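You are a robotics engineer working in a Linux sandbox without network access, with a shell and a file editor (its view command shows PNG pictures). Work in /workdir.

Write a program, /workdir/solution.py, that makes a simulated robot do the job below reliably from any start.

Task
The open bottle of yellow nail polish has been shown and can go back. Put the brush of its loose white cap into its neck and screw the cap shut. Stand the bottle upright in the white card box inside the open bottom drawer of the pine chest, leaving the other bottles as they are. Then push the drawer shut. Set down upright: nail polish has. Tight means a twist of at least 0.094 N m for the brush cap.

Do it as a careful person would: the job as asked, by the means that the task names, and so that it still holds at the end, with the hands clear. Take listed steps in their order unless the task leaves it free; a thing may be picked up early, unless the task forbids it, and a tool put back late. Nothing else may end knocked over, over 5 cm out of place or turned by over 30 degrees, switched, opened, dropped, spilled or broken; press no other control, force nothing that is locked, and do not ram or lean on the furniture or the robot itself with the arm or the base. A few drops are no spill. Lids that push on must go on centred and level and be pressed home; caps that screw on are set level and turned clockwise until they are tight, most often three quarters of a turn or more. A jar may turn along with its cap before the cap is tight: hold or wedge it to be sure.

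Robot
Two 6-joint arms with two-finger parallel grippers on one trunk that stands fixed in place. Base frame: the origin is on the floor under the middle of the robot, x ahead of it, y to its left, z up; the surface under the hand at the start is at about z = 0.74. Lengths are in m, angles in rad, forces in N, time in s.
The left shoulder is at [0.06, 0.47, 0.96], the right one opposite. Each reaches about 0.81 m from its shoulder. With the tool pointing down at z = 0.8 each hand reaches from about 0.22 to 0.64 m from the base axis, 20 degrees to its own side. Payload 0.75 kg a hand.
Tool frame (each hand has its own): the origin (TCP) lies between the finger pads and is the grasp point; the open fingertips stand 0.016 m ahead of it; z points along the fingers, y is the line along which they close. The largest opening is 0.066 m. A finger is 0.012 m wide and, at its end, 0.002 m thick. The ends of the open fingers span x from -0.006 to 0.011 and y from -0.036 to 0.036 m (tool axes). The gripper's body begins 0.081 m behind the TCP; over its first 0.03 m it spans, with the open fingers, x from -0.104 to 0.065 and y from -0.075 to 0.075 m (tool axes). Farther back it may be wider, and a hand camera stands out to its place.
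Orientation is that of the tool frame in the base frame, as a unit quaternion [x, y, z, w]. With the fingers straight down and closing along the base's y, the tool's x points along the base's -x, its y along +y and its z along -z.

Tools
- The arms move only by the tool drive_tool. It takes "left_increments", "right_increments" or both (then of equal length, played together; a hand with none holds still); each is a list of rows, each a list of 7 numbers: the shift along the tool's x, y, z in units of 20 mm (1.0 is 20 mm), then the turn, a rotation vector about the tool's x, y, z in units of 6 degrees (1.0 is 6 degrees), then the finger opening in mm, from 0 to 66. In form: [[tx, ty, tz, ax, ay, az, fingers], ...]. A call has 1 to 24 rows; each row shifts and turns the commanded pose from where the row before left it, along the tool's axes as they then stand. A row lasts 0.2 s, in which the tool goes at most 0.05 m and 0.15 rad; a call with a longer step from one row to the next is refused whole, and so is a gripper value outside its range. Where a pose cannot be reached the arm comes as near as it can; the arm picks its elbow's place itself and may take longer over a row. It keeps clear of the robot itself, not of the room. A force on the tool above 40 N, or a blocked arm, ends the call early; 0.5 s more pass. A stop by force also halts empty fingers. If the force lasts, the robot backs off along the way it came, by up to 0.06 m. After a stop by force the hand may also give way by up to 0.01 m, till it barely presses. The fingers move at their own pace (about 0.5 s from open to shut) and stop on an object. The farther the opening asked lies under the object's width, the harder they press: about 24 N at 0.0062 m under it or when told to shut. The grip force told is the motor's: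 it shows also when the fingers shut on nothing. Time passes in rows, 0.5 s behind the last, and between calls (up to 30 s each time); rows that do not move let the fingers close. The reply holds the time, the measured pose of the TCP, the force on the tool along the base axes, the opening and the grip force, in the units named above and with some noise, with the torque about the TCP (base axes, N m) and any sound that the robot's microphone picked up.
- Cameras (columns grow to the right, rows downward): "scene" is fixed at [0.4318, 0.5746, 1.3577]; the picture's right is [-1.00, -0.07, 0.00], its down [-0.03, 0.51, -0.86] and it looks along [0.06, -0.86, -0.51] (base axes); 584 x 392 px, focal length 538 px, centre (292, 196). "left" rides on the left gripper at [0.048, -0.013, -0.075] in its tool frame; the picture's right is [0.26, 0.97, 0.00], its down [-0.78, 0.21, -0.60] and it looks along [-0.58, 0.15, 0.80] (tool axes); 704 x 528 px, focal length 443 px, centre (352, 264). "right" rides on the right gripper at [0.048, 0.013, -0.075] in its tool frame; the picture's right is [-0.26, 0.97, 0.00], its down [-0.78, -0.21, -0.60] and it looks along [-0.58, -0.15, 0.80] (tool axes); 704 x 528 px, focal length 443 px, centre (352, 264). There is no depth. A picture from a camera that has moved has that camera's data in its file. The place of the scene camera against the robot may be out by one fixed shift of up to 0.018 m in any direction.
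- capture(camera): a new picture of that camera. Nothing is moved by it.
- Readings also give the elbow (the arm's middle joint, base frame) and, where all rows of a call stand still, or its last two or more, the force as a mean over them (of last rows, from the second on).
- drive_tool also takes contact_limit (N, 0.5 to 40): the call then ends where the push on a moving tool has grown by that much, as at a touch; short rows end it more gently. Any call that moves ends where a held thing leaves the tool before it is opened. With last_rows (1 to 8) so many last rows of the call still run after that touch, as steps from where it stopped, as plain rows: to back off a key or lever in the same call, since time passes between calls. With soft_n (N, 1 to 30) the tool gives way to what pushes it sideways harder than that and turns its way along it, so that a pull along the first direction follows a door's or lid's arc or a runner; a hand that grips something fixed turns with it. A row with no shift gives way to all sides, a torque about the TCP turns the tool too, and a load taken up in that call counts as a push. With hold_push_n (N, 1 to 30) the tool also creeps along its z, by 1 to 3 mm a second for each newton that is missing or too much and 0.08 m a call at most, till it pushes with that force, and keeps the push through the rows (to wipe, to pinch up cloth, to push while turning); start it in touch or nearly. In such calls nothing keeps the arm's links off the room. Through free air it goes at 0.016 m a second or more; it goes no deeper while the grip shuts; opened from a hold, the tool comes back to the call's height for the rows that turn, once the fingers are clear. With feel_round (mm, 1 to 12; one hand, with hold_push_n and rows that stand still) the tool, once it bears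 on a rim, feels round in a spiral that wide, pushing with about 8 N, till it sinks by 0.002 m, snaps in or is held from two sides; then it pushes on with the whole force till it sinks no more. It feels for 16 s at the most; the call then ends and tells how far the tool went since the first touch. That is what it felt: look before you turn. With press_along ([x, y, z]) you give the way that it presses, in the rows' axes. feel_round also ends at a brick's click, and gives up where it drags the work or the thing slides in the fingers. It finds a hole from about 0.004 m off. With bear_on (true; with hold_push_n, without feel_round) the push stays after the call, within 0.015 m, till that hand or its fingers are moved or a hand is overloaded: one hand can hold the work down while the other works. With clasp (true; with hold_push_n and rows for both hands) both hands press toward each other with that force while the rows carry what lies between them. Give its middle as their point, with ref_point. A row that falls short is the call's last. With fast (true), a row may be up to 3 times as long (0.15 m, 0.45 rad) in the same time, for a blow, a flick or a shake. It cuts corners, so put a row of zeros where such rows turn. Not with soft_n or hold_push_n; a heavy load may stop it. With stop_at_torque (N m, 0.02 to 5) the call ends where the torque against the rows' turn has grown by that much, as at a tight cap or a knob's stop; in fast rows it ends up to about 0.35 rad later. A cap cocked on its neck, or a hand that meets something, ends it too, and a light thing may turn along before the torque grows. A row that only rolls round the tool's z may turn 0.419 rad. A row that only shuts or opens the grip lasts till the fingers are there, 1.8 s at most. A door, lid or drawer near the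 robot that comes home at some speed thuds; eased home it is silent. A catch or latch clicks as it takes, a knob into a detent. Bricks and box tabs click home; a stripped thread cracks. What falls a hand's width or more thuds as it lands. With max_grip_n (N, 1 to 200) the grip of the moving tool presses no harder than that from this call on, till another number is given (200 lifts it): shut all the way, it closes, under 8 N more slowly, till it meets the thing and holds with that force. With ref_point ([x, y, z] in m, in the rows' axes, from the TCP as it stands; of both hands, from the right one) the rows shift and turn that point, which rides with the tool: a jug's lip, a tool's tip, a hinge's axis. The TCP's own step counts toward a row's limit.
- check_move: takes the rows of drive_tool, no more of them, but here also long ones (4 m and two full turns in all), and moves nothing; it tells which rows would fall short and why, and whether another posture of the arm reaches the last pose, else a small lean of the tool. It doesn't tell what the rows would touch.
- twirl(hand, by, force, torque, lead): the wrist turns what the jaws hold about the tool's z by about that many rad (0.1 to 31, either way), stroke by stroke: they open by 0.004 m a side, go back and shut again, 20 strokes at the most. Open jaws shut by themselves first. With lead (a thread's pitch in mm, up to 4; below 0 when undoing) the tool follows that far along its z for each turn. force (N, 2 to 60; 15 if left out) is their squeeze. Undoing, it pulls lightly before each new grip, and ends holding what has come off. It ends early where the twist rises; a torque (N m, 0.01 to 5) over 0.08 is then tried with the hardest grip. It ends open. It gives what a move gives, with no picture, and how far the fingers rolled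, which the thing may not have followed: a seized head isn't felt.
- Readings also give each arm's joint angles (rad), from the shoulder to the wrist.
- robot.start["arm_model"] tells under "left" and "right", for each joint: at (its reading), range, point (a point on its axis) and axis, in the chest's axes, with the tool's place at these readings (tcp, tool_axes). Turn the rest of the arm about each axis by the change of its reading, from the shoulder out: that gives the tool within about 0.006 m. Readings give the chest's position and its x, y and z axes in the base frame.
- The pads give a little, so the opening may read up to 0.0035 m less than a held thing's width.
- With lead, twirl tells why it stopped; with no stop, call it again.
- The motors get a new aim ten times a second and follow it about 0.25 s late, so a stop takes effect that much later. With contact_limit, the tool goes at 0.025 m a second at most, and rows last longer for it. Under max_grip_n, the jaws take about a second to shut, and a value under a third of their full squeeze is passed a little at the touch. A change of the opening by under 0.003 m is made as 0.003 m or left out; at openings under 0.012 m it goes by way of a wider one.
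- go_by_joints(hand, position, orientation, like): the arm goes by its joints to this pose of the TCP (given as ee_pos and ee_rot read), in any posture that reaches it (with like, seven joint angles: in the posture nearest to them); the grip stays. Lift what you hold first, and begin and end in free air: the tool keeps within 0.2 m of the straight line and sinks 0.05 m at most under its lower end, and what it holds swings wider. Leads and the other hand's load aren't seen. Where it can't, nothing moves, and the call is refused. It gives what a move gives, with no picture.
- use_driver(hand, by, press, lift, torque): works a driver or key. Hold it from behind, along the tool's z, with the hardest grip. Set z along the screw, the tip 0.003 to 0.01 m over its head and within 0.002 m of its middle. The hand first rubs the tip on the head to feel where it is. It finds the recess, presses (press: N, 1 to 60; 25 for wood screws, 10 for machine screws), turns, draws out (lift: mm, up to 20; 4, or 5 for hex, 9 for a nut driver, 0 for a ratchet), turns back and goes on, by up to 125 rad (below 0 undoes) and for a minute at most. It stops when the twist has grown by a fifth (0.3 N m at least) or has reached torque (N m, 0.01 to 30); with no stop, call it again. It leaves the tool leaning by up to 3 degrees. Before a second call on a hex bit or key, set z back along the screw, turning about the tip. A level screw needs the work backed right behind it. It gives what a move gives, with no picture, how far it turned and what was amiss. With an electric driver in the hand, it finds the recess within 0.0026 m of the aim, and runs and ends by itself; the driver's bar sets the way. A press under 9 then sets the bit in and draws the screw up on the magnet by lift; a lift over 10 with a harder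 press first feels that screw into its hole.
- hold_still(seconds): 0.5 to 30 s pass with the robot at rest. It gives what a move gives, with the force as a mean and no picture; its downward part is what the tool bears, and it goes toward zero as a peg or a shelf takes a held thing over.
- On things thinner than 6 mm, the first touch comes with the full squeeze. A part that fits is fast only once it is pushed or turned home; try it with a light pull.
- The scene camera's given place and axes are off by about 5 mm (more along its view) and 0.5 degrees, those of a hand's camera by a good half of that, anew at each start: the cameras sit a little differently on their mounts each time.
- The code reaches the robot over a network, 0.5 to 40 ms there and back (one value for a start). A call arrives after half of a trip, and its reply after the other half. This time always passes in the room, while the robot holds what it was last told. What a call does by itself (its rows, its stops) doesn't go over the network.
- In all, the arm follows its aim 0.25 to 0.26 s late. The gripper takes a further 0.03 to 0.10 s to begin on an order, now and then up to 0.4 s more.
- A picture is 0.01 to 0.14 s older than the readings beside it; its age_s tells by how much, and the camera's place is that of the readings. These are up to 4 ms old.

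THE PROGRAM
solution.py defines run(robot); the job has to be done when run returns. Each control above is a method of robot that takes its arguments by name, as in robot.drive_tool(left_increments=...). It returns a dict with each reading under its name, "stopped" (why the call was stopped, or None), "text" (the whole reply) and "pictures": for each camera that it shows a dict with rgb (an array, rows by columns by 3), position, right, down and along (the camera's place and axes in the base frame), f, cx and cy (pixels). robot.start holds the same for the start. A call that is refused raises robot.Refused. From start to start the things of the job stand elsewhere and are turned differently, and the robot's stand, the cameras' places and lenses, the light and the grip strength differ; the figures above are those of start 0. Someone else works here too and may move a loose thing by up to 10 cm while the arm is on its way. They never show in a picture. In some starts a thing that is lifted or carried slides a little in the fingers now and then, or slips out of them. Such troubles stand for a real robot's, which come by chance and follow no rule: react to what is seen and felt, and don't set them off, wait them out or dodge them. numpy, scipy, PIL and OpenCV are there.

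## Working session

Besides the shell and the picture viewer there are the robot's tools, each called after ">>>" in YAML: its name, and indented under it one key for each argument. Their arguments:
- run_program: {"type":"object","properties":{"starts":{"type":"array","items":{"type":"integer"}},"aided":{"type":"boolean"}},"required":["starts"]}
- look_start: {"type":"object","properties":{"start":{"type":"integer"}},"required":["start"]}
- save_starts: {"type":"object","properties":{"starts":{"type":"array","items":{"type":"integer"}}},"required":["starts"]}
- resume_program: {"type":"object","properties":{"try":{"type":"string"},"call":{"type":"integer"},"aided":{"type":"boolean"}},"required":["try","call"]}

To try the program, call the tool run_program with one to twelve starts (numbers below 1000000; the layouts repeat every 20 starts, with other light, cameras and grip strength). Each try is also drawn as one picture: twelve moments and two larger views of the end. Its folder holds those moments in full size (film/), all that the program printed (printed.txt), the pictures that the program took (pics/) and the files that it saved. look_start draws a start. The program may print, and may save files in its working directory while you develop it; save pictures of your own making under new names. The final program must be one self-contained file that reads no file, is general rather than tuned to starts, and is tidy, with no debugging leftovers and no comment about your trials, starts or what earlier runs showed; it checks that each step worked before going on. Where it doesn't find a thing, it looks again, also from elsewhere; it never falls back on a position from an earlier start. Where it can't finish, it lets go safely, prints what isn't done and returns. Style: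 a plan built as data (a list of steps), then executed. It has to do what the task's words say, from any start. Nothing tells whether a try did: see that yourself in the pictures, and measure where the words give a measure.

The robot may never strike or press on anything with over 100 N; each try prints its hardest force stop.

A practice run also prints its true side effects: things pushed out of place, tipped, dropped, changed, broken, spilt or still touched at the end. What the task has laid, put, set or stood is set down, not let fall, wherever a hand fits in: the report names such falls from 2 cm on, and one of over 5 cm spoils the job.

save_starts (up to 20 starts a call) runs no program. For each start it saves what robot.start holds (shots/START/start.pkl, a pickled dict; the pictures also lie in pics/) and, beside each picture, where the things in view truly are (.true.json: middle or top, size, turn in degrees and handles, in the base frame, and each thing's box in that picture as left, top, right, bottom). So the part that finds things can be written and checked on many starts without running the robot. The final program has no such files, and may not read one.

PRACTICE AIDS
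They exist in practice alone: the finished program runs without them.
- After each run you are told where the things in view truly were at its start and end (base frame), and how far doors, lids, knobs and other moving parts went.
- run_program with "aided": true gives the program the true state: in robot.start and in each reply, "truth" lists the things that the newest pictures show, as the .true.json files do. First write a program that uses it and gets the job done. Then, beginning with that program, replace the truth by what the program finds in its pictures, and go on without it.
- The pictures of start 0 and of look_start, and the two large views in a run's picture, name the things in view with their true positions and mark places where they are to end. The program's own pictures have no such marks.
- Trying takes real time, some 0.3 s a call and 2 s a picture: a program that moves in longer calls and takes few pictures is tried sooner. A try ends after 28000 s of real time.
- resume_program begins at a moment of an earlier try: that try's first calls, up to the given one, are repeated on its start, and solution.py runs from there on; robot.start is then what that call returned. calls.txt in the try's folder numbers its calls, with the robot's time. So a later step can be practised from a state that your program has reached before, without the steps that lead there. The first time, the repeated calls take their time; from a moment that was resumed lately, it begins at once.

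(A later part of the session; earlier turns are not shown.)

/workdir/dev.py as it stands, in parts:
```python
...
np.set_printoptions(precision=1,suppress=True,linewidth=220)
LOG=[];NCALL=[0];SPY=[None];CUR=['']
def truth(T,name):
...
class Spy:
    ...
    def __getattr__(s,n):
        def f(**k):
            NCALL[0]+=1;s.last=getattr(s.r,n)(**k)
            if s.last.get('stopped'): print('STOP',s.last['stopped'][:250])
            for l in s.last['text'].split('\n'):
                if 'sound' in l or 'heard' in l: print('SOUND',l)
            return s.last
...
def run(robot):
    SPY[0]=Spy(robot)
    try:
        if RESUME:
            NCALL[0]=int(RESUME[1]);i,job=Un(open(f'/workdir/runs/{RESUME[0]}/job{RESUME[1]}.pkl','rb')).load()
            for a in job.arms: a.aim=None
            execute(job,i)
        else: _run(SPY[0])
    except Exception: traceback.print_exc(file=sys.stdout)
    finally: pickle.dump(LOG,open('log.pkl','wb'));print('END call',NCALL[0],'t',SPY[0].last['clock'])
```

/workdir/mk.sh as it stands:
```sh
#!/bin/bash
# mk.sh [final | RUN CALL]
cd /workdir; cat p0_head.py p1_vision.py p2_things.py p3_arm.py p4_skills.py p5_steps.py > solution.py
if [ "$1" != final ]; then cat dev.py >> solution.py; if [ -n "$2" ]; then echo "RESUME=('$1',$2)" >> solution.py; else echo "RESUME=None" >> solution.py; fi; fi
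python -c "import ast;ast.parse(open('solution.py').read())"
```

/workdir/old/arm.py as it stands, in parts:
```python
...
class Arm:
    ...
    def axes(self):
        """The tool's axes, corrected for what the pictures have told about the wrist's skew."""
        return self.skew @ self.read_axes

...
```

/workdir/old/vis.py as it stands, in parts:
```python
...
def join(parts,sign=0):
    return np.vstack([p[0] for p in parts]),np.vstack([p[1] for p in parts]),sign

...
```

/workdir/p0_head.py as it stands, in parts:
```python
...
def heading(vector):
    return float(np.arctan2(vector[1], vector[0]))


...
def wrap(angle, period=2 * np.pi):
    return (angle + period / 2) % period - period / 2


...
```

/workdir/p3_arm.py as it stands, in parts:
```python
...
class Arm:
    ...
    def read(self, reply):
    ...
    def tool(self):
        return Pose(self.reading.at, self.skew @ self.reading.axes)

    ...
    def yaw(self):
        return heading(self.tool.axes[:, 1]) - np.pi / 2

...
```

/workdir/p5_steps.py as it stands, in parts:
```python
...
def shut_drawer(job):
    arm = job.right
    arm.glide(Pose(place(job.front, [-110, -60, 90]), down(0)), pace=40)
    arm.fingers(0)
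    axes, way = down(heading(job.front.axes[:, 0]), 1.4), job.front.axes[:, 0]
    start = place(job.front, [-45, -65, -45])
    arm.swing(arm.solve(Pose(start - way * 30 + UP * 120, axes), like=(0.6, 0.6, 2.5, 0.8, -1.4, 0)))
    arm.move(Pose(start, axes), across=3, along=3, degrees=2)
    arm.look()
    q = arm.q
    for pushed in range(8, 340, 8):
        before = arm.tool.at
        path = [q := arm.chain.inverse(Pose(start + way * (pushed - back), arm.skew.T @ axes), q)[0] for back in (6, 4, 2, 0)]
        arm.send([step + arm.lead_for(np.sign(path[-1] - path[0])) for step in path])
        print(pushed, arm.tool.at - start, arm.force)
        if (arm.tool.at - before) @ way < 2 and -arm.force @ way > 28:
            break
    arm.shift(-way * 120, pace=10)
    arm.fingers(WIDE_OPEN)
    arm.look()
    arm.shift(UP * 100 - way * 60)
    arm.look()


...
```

>>> run_program:
  starts: [7,0,2,11]
  aided: true

```text
start 7: the program crashed; ended at 14 s after 10 calls; force stops 0; side effects: none; picture: runs/019_start7/film.png
truly, at the start (base frame, m): nail polish bottle middle [0.277, -0.081, 0.765], turned 40.0 degrees; white card box top [0.535, -0.202, 0.802], turned -93.0 degrees; bottom drawer middle [0.643, -0.248, 0.831], slid to 0.253 (shut 0.0, open 0.27); brush cap middle [0.33, 0.0, 0.769], turned -90.0 degrees; brush cap middle [0.517, -0.279, 0.84], turned -94.0 degrees; swatch plate middle [0.45, 0.04, 0.745], turned -90.0 degrees; brush cap middle [0.545, -0.271, 0.84], turned -94.0 degrees; brush cap middle [0.545, -0.362, 0.836], turned -60.0 degrees; nail polish bottle middle [0.517, -0.279, 0.827], turned -94.0 degrees; brush cap middle [0.552, -0.125, 0.84], turned -94.0 degrees; nail polish bottle middle [0.545, -0.271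, 0.827], turned -94.0 degrees; brush cap middle [0.592, -0.266, 0.843], turned -98.0 degrees; brush cap middle [0.581, -0.319, 0.833], turned -120.0 degrees; buffing block middle [0.53, 0.04, 0.752], turned -86.0 degrees; brush cap middle [0.589, -0.294, 0.833], turned -50.0 degrees; brush cap middle [0.605, -0.239, 0.843], turned -90.0 degrees
truly, at the end (base frame, m): nail polish bottle middle [0.277, -0.081, 0.765], turned 40.0 degrees; white card box top [0.535, -0.202, 0.802], turned -93.0 degrees; bottom drawer middle [0.643, -0.248, 0.831], slid to 0.253 (shut 0.0, open 0.27); brush cap middle [0.46, 0.42, 0.779], turned -90.0 degrees; brush cap middle [0.49, 0.365, 0.779], turned -90.0 degrees; brush cap middle [0.517, -0.279, 0.84], turned -94.0 degrees; settled polish bottle middle [0.46, 0.42, 0.765], turned -90.0 degrees; settled polish bottle middle [0.49, 0.365, 0.765], turned -90.0 degrees; brush cap middle [0.33, 0.0, 0.769], turned -90.0 degrees; brush cap middle [0.552, -0.125, 0.84], turned -94.0 degrees; brush cap middle [0.545, -0.271, 0.84], turned -94.0 degrees; nail polish bottle middle [0.517, -0.279, 0.827], turned -94.0 degrees; card box middle [0.535, -0.202, 0.818], turned -93.0 degrees; face cloth middle [0.302, 0.538, 0.743], its own corners [[0.18, 0.64, 0.744], [0.198, 0.424, 0.743], [0.417, 0.44, 0.743], [0.4, 0.657, 0.743]], 100% lying open; nail polish bottle middle [0.552, -0.125, 0.827], turned -94.0 degrees; nail polish bottle middle [0.545, -0.271, 0.827], turned -94.0 degrees
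truly, parts that move: bottom drawer slides from 0 (shut) to 270 (open) mm: 253 at the start, 253 to 253 on the way, 253 at the end
== 0 get the hands ready: call 0 t 0.0
 look 0 call 5 l [278.3 310.  987.2] yaw 34 w 65.9 skew [0. 0. 0.] F [ 1.1  1.4 -1. ] Tz 0.00 | B[277 -81 765] y40.0 t0
   <lambda> 0.89 [280.  310.1 986.7] rel [-1.5 -0.9  0.5] lean 179.7 yaw -146
 look 1 call 10 r [ 300.  -169.7 1046.5] yaw -270 w 65.9 skew [0. 0. 0.] F [1.2 3.2 1.3] Tz 0.02 | B[277 -81 765] y40.0 t0 C[330   0 769] y-90.0 t0
   <lambda> 0.87 [ 297.1 -169.9 1048.3] rel [ 0.5  2.9 -1.7] lean 168.0 yaw -90
Traceback (most recent call last):
  File "solution.py", line 1058, in run
    else: _run(SPY[0])
          ~~~~^^^^^^^^
  File "solution.py", line 994, in run
    execute(Job(robot))
    ~~~~~~~^^^^^^^^^^^^
  File "solution.py", line 990, in execute
    step.act(job)
    ~~~~~~~~^^^^^
  File "solution.py", line 1045, in act
    CUR[0]=step.act.__name__;print(f'== {i} {step.name}: call {NCALL[0]} t {SPY[0].last["clock"]}')
                                                                            ~~~~~~~~~~~^^^^^^^^^
KeyError: 'clock'
Traceback (most recent call last):
  File "solution.py", line 1060, in run
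    finally: pickle.dump(LOG,open('log.pkl','wb'));print('END call',NCALL[0],'t',SPY[0].last['clock'])
                                                                                 ~~~~~~~~~~~^^^^^^^^^
KeyError: 'clock'

start 0: the program crashed; ended at 15 s after 10 calls; force stops 0; side effects: none; picture: runs/019_start0/film.png
truly, at the start (base frame, m): nail polish bottle middle [0.3, -0.036, 0.765], turned 10.0 degrees; bottom drawer middle [0.643, -0.248, 0.831], slid to 0.253 (shut 0.0, open 0.27); brush cap middle [0.33, 0.0, 0.769], turned -90.0 degrees; swatch plate middle [0.45, 0.04, 0.745], turned -90.0 degrees; brush cap middle [0.517, -0.279, 0.84], turned -94.0 degrees; buffing block middle [0.53, 0.04, 0.752], turned -86.0 degrees; brush cap middle [0.545, -0.271, 0.84], turned -94.0 degrees; nail polish bottle middle [0.517, -0.279, 0.827], turned -94.0 degrees; brush cap middle [0.545, -0.362, 0.836], turned -60.0 degrees; nail polish bottle middle [0.545, -0.271, 0.827], turned -94.0 degrees; brush cap middle [0.616, -0.122, 0.843], turned -70.0 degrees; card box middle [0.535, -0.202, 0.818], turned -93.0 degrees; brush cap middle [0.601, -0.153, 0.843], turned -105.0 degrees; brush cap middle [0.592, -0.266, 0.843], turned -98.0 degrees; brush cap middle [0.581, -0.319, 0.833], turned -120.0 degrees; brush cap middle [0.589, -0.294, 0.833], turned -50.0 degrees
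truly, at the end (base frame, m): nail polish bottle middle [0.3, -0.036, 0.765], turned 10.0 degrees; bottom drawer middle [0.643, -0.248, 0.831], slid to 0.253 (shut 0.0, open 0.27); brush cap middle [0.46, 0.42, 0.779], turned -90.0 degrees; brush cap middle [0.49, 0.365, 0.779], turned -90.0 degrees; brush cap middle [0.517, -0.279, 0.84], turned -94.0 degrees; settled polish bottle middle [0.46, 0.42, 0.765], turned -90.0 degrees; brush cap middle [0.33, 0.0, 0.769], turned -90.0 degrees; brush cap middle [0.552, -0.125, 0.84], turned -94.0 degrees; settled polish bottle middle [0.49, 0.365, 0.765], turned -90.0 degrees; brush cap middle [0.545, -0.271, 0.84], turned -94.0 degrees; nail polish bottle middle [0.517, -0.279, 0.827], turned -94.0 degrees; card box middle [0.535, -0.202, 0.818], turned -93.0 degrees; face cloth middle [0.302, 0.538, 0.743], its own corners [[0.18, 0.64, 0.744], [0.198, 0.424, 0.743], [0.417, 0.44, 0.743], [0.4, 0.657, 0.743]], 100% lying open; nail polish bottle middle [0.545, -0.271, 0.827], turned -94.0 degrees; brush cap middle [0.595, -0.211, 0.843], turned -80.0 degrees; brush cap middle [0.601, -0.153, 0.843], turned -105.0 degrees
truly, parts that move: bottom drawer slides from 0 (shut) to 270 (open) mm: 253 at the start, 253 to 253 on the way, 253 at the end
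== 0 get the hands ready: call 0 t 0.0
 look 0 call 5 l [277.4 310.7 991.2] yaw 34 w 66.0 skew [0. 0. 0.] F [-2.3 -0.1 -0.6] Tz -0.03 | B[300 -36 765] y10.0 t0
   <lambda> 0.85 [279.5 307.  994.2] rel [ 0.4 -4.3 -3. ] lean 179.8 yaw -146
 look 1 call 10 r [ 300.7 -170.  1044.6] yaw -270 w 66.0 skew [0. 0. 0.] F [ 7.3 11.1  5. ] Tz -0.09 | B[300 -36 765] y10.0 t0 C[330   0 769] y-90.0 t0
   <lambda> 0.91 [ 304.3 -172.5 1040.1] rel [ 1.5 -3.6  4.9] lean 167.7 yaw -90
Traceback (most recent call last):
  File "solution.py", line 1058, in run
    else: _run(SPY[0])
          ~~~~^^^^^^^^
  File "solution.py", line 994, in run
    execute(Job(robot))
    ~~~~~~~^^^^^^^^^^^^
  File "solution.py", line 990, in execute
    step.act(job)
    ~~~~~~~~^^^^^
  File "solution.py", line 1045, in act
    CUR[0]=step.act.__name__;print(f'== {i} {step.name}: call {NCALL[0]} t {SPY[0].last["clock"]}')
                                                                            ~~~~~~~~~~~^^^^^^^^^
KeyError: 'clock'
Traceback (most recent call last):
  File "solution.py", line 1060, in run
    finally: pickle.dump(LOG,open('log.pkl','wb'));print('END call',NCALL[0],'t',SPY[0].last['clock'])
                                                                                 ~~~~~~~~~~~^^^^^^^^^
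KeyError: 'clock'

start 2: the program crashed; ended at 12 s after 10 calls; force stops 0; side effects: none; picture: runs/019_start2/film.png
truly, at the start (base frame, m): nail polish bottle middle [0.275, 0.09, 0.765], turned 34.0 degrees; white card box top [0.485, -0.152, 0.802], turned -93.0 degrees; bottom drawer middle [0.593, -0.198, 0.831], slid to 0.253 (shut 0.0, open 0.27); brush cap middle [0.28, 0.05, 0.769], turned -90.0 degrees; brush cap middle [0.467, -0.229, 0.84], turned -94.0 degrees; brush cap middle [0.495, -0.221, 0.84], turned -94.0 degrees; nail polish bottle middle [0.467, -0.229, 0.827], turned -94.0 degrees; brush cap middle [0.502, -0.075, 0.84], turned -94.0 degrees; brush cap middle [0.495, -0.312, 0.836], turned -60.0 degrees; nail polish bottle middle [0.495, -0.221, 0.827], turned -94.0 degrees; brush cap middle [0.542, -0.216, 0.843], turned -98.0 degrees; card box middle [0.485, -0.152, 0.818], turned -93.0 degrees; brush cap middle [0.545, -0.161, 0.843], turned -80.0 degrees; brush cap middle [0.555, -0.189, 0.843], turned -90.0 degrees; brush cap middle [0.539, -0.244, 0.833], turned -50.0 degrees; brush cap middle [0.531, -0.269, 0.833], turned -120.0 degrees
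truly, at the end (base frame, m): nail polish bottle middle [0.275, 0.09, 0.765], turned 34.0 degrees; white card box top [0.485, -0.152, 0.802], turned -93.0 degrees; bottom drawer middle [0.593, -0.198, 0.831], slid to 0.253 (shut 0.0, open 0.27); brush cap middle [0.467, -0.229, 0.84], turned -94.0 degrees; brush cap middle [0.44, 0.415, 0.779], turned -90.0 degrees; brush cap middle [0.495, -0.221, 0.84], turned -94.0 degrees; brush cap middle [0.41, 0.47, 0.779], turned -90.0 degrees; nail polish bottle middle [0.467, -0.229, 0.827], turned -94.0 degrees; brush cap middle [0.502, -0.075, 0.84], turned -94.0 degrees; card box middle [0.485, -0.152, 0.818], turned -93.0 degrees; nail polish bottle middle [0.495, -0.221, 0.827], turned -94.0 degrees; settled polish bottle middle [0.44, 0.415, 0.765], turned -90.0 degrees; brush cap middle [0.495, -0.312, 0.836], turned -60.0 degrees; brush cap middle [0.542, -0.216, 0.843], turned -98.0 degrees; brush cap middle [0.545, -0.161, 0.843], turned -80.0 degrees; settled polish bottle middle [0.41, 0.47, 0.765], turned -90.0 degrees
truly, parts that move: bottom drawer slides from 0 (shut) to 270 (open) mm: 253 at the start, 253 to 253 on the way, 253 at the end
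== 0 get the hands ready: call 0 t 0.0
 look 0 call 5 l [278.7 310.6 988.9] yaw 34 w 66.1 skew [0. 0. 0.] F [ 1.2 -2.3  1.6] Tz 0.00 | B[275  90 765] y34.0 t0
   <lambda> 0.80 [277.1 312.1 988.1] rel [0.5 2.2 0.8] lean 180.0 yaw -146
 look 1 call 10 r [ 300.1 -169.3 1046.5] yaw 90 w 66.1 skew [0. 0. 0.] F [2.9 5.  2.3] Tz -0.04 | B[275  90 765] y34.0 t0
   <lambda> 0.83 [ 300.1 -168.3 1045.5] rel [-1.2 -0.   0.7] lean 168.1 yaw -90
Traceback (most recent call last):
  File "solution.py", line 1058, in run
    else: _run(SPY[0])
          ~~~~^^^^^^^^
  File "solution.py", line 994, in run
    execute(Job(robot))
    ~~~~~~~^^^^^^^^^^^^
  File "solution.py", line 990, in execute
    step.act(job)
    ~~~~~~~~^^^^^
  File "solution.py", line 1045, in act
    CUR[0]=step.act.__name__;print(f'== {i} {step.name}: call {NCALL[0]} t {SPY[0].last["clock"]}')
                                                                            ~~~~~~~~~~~^^^^^^^^^
KeyError: 'clock'
Traceback (most recent call last):
  File "solution.py", line 1060, in run
    finally: pickle.dump(LOG,open('log.pkl','wb'));print('END call',NCALL[0],'t',SPY[0].last['clock'])
                                                                                 ~~~~~~~~~~~^^^^^^^^^
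KeyError: 'clock'

start 11: the program crashed; ended at 13 s after 10 calls; force stops 0; side effects: none; picture: runs/019_start11/film.png
truly, at the start (base frame, m): nail polish bottle middle [0.393, -0.141, 0.765], turned 98.0 degrees; white card box top [0.535, -0.202, 0.802], turned -93.0 degrees; bottom drawer middle [0.643, -0.248, 0.831], slid to 0.253 (shut 0.0, open 0.27); brush cap middle [0.545, -0.362, 0.836], turned -60.0 degrees; brush cap middle [0.517, -0.279, 0.84], turned -94.0 degrees; brush cap middle [0.545, -0.271, 0.84], turned -94.0 degrees; brush cap middle [0.581, -0.319, 0.833], turned -120.0 degrees; brush cap middle [0.594, -0.362, 0.833], turned -90.0 degrees; nail polish bottle middle [0.545, -0.362, 0.823], turned -60.0 degrees; brush cap middle [0.589, -0.294, 0.833], turned -50.0 degrees; nail polish bottle middle [0.517, -0.279, 0.827], turned -94.0 degrees; brush cap middle [0.592, -0.266, 0.843], turned -98.0 degrees; brush cap middle [0.607, -0.313, 0.833], turned -90.0 degrees; brush cap middle [0.626, -0.344, 0.834], turned -90.0 degrees; nail polish bottle middle [0.545, -0.271, 0.827], turned -94.0 degrees; nail polish bottle middle [0.581, -0.319, 0.822], turned -120.0 degrees
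truly, at the end (base frame, m): nail polish bottle middle [0.393, -0.141, 0.765], turned 98.0 degrees; white card box top [0.535, -0.202, 0.802], turned -93.0 degrees; bottom drawer middle [0.643, -0.248, 0.831], slid to 0.253 (shut 0.0, open 0.27); brush cap middle [0.46, 0.42, 0.779], turned -90.0 degrees; brush cap middle [0.49, 0.365, 0.779], turned -90.0 degrees; brush cap middle [0.517, -0.279, 0.84], turned -94.0 degrees; settled polish bottle middle [0.46, 0.42, 0.765], turned -90.0 degrees; settled polish bottle middle [0.49, 0.365, 0.765], turned -90.0 degrees; brush cap middle [0.33, 0.0, 0.769], turned -90.0 degrees; brush cap middle [0.552, -0.125, 0.84], turned -94.0 degrees; brush cap middle [0.545, -0.271, 0.84], turned -94.0 degrees; nail polish bottle middle [0.517, -0.279, 0.827], turned -94.0 degrees; face cloth middle [0.302, 0.538, 0.743], its own corners [[0.18, 0.64, 0.744], [0.198, 0.424, 0.743], [0.417, 0.44, 0.743], [0.4, 0.657, 0.743]], 100% lying open; card box middle [0.535, -0.202, 0.818], turned -93.0 degrees; nail polish bottle middle [0.545, -0.271, 0.827], turned -94.0 degrees; brush cap middle [0.595, -0.211, 0.843], turned -80.0 degrees
truly, parts that move: bottom drawer slides from 0 (shut) to 270 (open) mm: 253 at the start, 253 to 253 on the way, 253 at the end
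== 0 get the hands ready: call 0 t 0.0
 look 0 call 5 l [278.1 312.5 990. ] yaw 35 w 66.1 skew [0. 0. 0.] F [-5.9  3.7 -4. ] Tz 0.03 | B[ 393 -141  765] y98.0 t0
   <lambda> 0.91 [282.6 313.8 990.4] rel [-4.5 -1.5 -0.3] lean 179.9 yaw -146
 look 1 call 10 r [ 299.8 -172.  1045.9] yaw -270 w 66.1 skew [0. 0. 0.] F [2.7 4.9 2.2] Tz -0.03 | B[ 393 -141  765] y98.0 t0 C[330   0 769] y-90.0 t0
   <lambda> 0.87 [ 299.9 -171.  1044. ] rel [-1.3 -0.1  1.6] lean 167.8 yaw -90
Traceback (most recent call last):
  File "solution.py", line 1058, in run
    else: _run(SPY[0])
          ~~~~^^^^^^^^
  File "solution.py", line 994, in run
    execute(Job(robot))
    ~~~~~~~^^^^^^^^^^^^
  File "solution.py", line 990, in execute
    step.act(job)
    ~~~~~~~~^^^^^
  File "solution.py", line 1045, in act
    CUR[0]=step.act.__name__;print(f'== {i} {step.name}: call {NCALL[0]} t {SPY[0].last["clock"]}')
                                                                            ~~~~~~~~~~~^^^^^^^^^
KeyError: 'clock'
Traceback (most recent call last):
  File "solution.py", line 1060, in run
    finally: pickle.dump(LOG,open('log.pkl','wb'));print('END call',NCALL[0],'t',SPY[0].last['clock'])
                                                                                 ~~~~~~~~~~~^^^^^^^^^
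KeyError: 'clock'
```

```bash
cd /workdir && python - <<'EOF'
s=open('dev.py').read()
s=s.replace('''LOG=[];NCALL=[0];SPY=[None];CUR=['']''','''LOG=[];NCALL=[0];SPY=[None];CUR=[''];CLOCK=[0]
import builtins
_OUT=[]
def print(*a,**k):
    if not _OUT: _OUT.append(open('dev.txt','w'))
    builtins.print(*a,file=_OUT[0],flush=True)
    if str(a[0])[:1].isalpha(): builtins.print(*a)''')
s=s.replace('SPY[0].last["clock"]','CLOCK[0]').replace("SPY[0].last['clock']","CLOCK[0]")
s=s.replace("s.last=getattr(s.r,n)(**k)","s.last=getattr(s.r,n)(**k);CLOCK[0]=s.last.get('clock',CLOCK[0])")
s=s.replace("traceback.print_exc(file=sys.stdout)","print('CRASH in',CUR[0],''.join(traceback.format_exc().splitlines(True)[-7:]))")
open('dev.py','w').write(s)
s=open('p3_arm.py').read()
s=s.replace("return heading(self.tool.axes[:, 1]) - np.pi / 2","return wrap(heading(self.tool.axes[:, 1]) - np.pi / 2)")
open('p3_arm.py','w').write(s)
s=open('p5_steps.py').read()
s=s.replace("print(pushed, arm","print(' ', pushed, arm")
open('p5_steps.py','w').write(s)
EOF
./mk.sh
```

```text
(no output)
```

>>> run_program:
  starts: [7,2]
  aided: true

```text
start 7: the program ran to its end; ended at 363 s after 264 calls; force stops 1, the hardest at 40 N; side effects: drawer low is still touched; picture: runs/020_start7/film.png
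truly, at the start (base frame, m): nail polish bottle middle [0.277, -0.081, 0.765], turned 40.0 degrees; white card box top [0.535, -0.202, 0.802], turned -93.0 degrees; bottom drawer middle [0.643, -0.248, 0.831], slid to 0.253 (shut 0.0, open 0.27); brush cap middle [0.33, 0.0, 0.769], turned -90.0 degrees; brush cap middle [0.517, -0.279, 0.84], turned -94.0 degrees; swatch plate middle [0.45, 0.04, 0.745], turned -90.0 degrees; brush cap middle [0.545, -0.271, 0.84], turned -94.0 degrees; brush cap middle [0.545, -0.362, 0.836], turned -60.0 degrees; nail polish bottle middle [0.517, -0.279, 0.827], turned -94.0 degrees; brush cap middle [0.552, -0.125, 0.84], turned -94.0 degrees; nail polish bottle middle [0.545, -0.271, 0.827], turned -94.0 degrees; brush cap middle [0.592, -0.266, 0.843], turned -98.0 degrees; brush cap middle [0.581, -0.319, 0.833], turned -120.0 degrees; buffing block middle [0.53, 0.04, 0.752], turned -86.0 degrees; brush cap middle [0.589, -0.294, 0.833], turned -50.0 degrees; brush cap middle [0.605, -0.239, 0.843], turned -90.0 degrees
truly, at the end (base frame, m): nail polish bottle middle [0.79, -0.181, 0.827], turned -90.0 degrees; bottom drawer middle [0.896, -0.248, 0.831], slid to -0.0 (shut 0.0, open 0.27); brush cap middle [0.79, -0.181, 0.84], turned 50.0 degrees; middle drawer middle [0.896, -0.248, 0.985], slid to 0.0 (shut 0.0, open 0.27); brush cap middle [0.46, 0.42, 0.779], turned -90.0 degrees; brush cap middle [0.49, 0.365, 0.779], turned -90.0 degrees; settled polish bottle middle [0.46, 0.42, 0.765], turned -90.0 degrees; settled polish bottle middle [0.49, 0.365, 0.765], turned -90.0 degrees; top drawer middle [0.896, -0.248, 1.139], slid to 0.0 (shut 0.0, open 0.27); face cloth middle [0.302, 0.538, 0.743], its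 own corners [[0.18, 0.64, 0.744], [0.198, 0.424, 0.743], [0.417, 0.44, 0.743], [0.4, 0.657, 0.743]], 100% lying open; practice nail middle [0.46, -0.5, 0.753], turned -90.0 degrees; nail dryer middle [0.572, 0.24, 0.802], turned -90.0 degrees; practice nail middle [0.46, -0.56, 0.753], turned -90.0 degrees; buffing block middle [0.53, 0.04, 0.752], turned -86.0 degrees; swatch plate middle [0.45, 0.04, 0.745], turned -90.0 degrees; nail dryer switch middle [0.605, 0.19, 0.758], turned to -11.0 degrees (shut -11.0, open 11.0)
truly, parts that move: bottom drawer slides from 0 (shut) to 270 (open) mm: 253 at the start, -0 to 253 on the way, -0 at the end; nail dryer switch turns from -11 (shut) to 11 (open) degrees: -11 at the start, -11 to -11 on the way, -11 at the end; middle drawer slides from 0 (shut) to 270 (open) mm: 0 at the start, 0 to 0 on the way, 0 at the end; top drawer slides from 0 (shut) to 270 (open) mm: 0 at the start, 0 to 0 on the way, 0 at the end
STOP stopped in row 4 (right hand): the force on the tool passed its limit at 40 N (the readings are from after the stop); the commanded pose is now the measured one
SOUND heard: thud
CRASH in shut_drawer     ~~~~~~~~~~^^^^^^
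  File "solution.py", line 446, in drive
    self.read(self.robot.drive_tool(**{f"{self.hand}_increments": increments}, **options))
    ~~~~~~~~~^^^^^^^^^^^^^^^^^^^^^^^^^^^^^^^^^^^^^^^^^^^^^^^^^^^^^^^^^^^^^^^^^^^^^^^^^^^^^
  File "solution.py", line 411, in read
    raise Stopped(f"the {self.hand} hand was stopped: {reply['stopped']}")
<run_path>.Stopped: the right hand was stopped: stopped in row 4 (right hand): the force on the tool passed its limit at 40 N (the readings are from after the stop); the commanded pose is now the measured one

END call 264 t 363.2

start 2: the program ran to its end; ended at 71 s after 52 calls; force stops 0; side effects: polish lemon/cap is still touched; picture: runs/020_start2/film.png
truly, at the start (base frame, m): nail polish bottle middle [0.275, 0.09, 0.765], turned 34.0 degrees; white card box top [0.485, -0.152, 0.802], turned -93.0 degrees; bottom drawer middle [0.593, -0.198, 0.831], slid to 0.253 (shut 0.0, open 0.27); brush cap middle [0.28, 0.05, 0.769], turned -90.0 degrees; brush cap middle [0.467, -0.229, 0.84], turned -94.0 degrees; brush cap middle [0.495, -0.221, 0.84], turned -94.0 degrees; nail polish bottle middle [0.467, -0.229, 0.827], turned -94.0 degrees; brush cap middle [0.502, -0.075, 0.84], turned -94.0 degrees; brush cap middle [0.495, -0.312, 0.836], turned -60.0 degrees; nail polish bottle middle [0.495, -0.221, 0.827], turned -94.0 degrees; brush cap middle [0.542, -0.216, 0.843], turned -98.0 degrees; card box middle [0.485, -0.152, 0.818], turned -93.0 degrees; brush cap middle [0.545, -0.161, 0.843], turned -80.0 degrees; brush cap middle [0.555, -0.189, 0.843], turned -90.0 degrees; brush cap middle [0.539, -0.244, 0.833], turned -50.0 degrees; brush cap middle [0.531, -0.269, 0.833], turned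 -120.0 degrees
truly, at the end (base frame, m): nail polish bottle middle [0.31, 0.183, 0.765], turned 27.0 degrees; white card box top [0.485, -0.152, 0.802], turned -93.0 degrees; bottom drawer middle [0.593, -0.198, 0.831], slid to 0.253 (shut 0.0, open 0.27); brush cap middle [0.271, 0.106, 0.842], turned 114.0 degrees; swatch plate middle [0.4, 0.09, 0.745], turned -90.0 degrees; buffing block middle [0.48, 0.09, 0.752], turned -86.0 degrees; brush cap middle [0.467, -0.229, 0.84], turned -94.0 degrees; brush cap middle [0.495, -0.312, 0.836], turned -60.0 degrees; brush cap middle [0.495, -0.221, 0.84], turned -94.0 degrees; brush cap middle [0.502, -0.075, 0.84], turned -94.0 degrees; nail polish bottle middle [0.467, -0.229, 0.827], turned -94.0 degrees; nail polish bottle middle [0.495, -0.312, 0.823], turned -60.0 degrees; brush cap middle [0.531, -0.269, 0.833], turned -120.0 degrees; nail polish bottle middle [0.495, -0.221, 0.827], turned -94.0 degrees; brush cap middle [0.544, -0.312, 0.833], turned -90.0 degrees; brush cap middle [0.539, -0.244, 0.833], turned -50.0 degrees
truly, parts that move: bottom drawer slides from 0 (shut) to 270 (open) mm: 253 at the start, 253 to 253 on the way, 253 at the end
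CRASH in insert_brush                  ~~~~^^^^^^^^^^^^^^^^^^^^^^^^^^^^^^^^^^^^^^^^^^^^^^^^^^^^^^^^^^^^^^^^^^^^^^^^^^^^^^^^^^^^^
  File "solution.py", line 574, in sure
    check(fit.score > score, f"the {name} is not seen where it should be")
    ~~~~~^^^^^^^^^^^^^^^^^^^^^^^^^^^^^^^^^^^^^^^^^^^^^^^^^^^^^^^^^^^^^^^^^
  File "solution.py", line 570, in check
    raise Trouble(trouble)
<run_path>.Trouble: the bottle is not seen where it should be

END call 52 t 71.0
```

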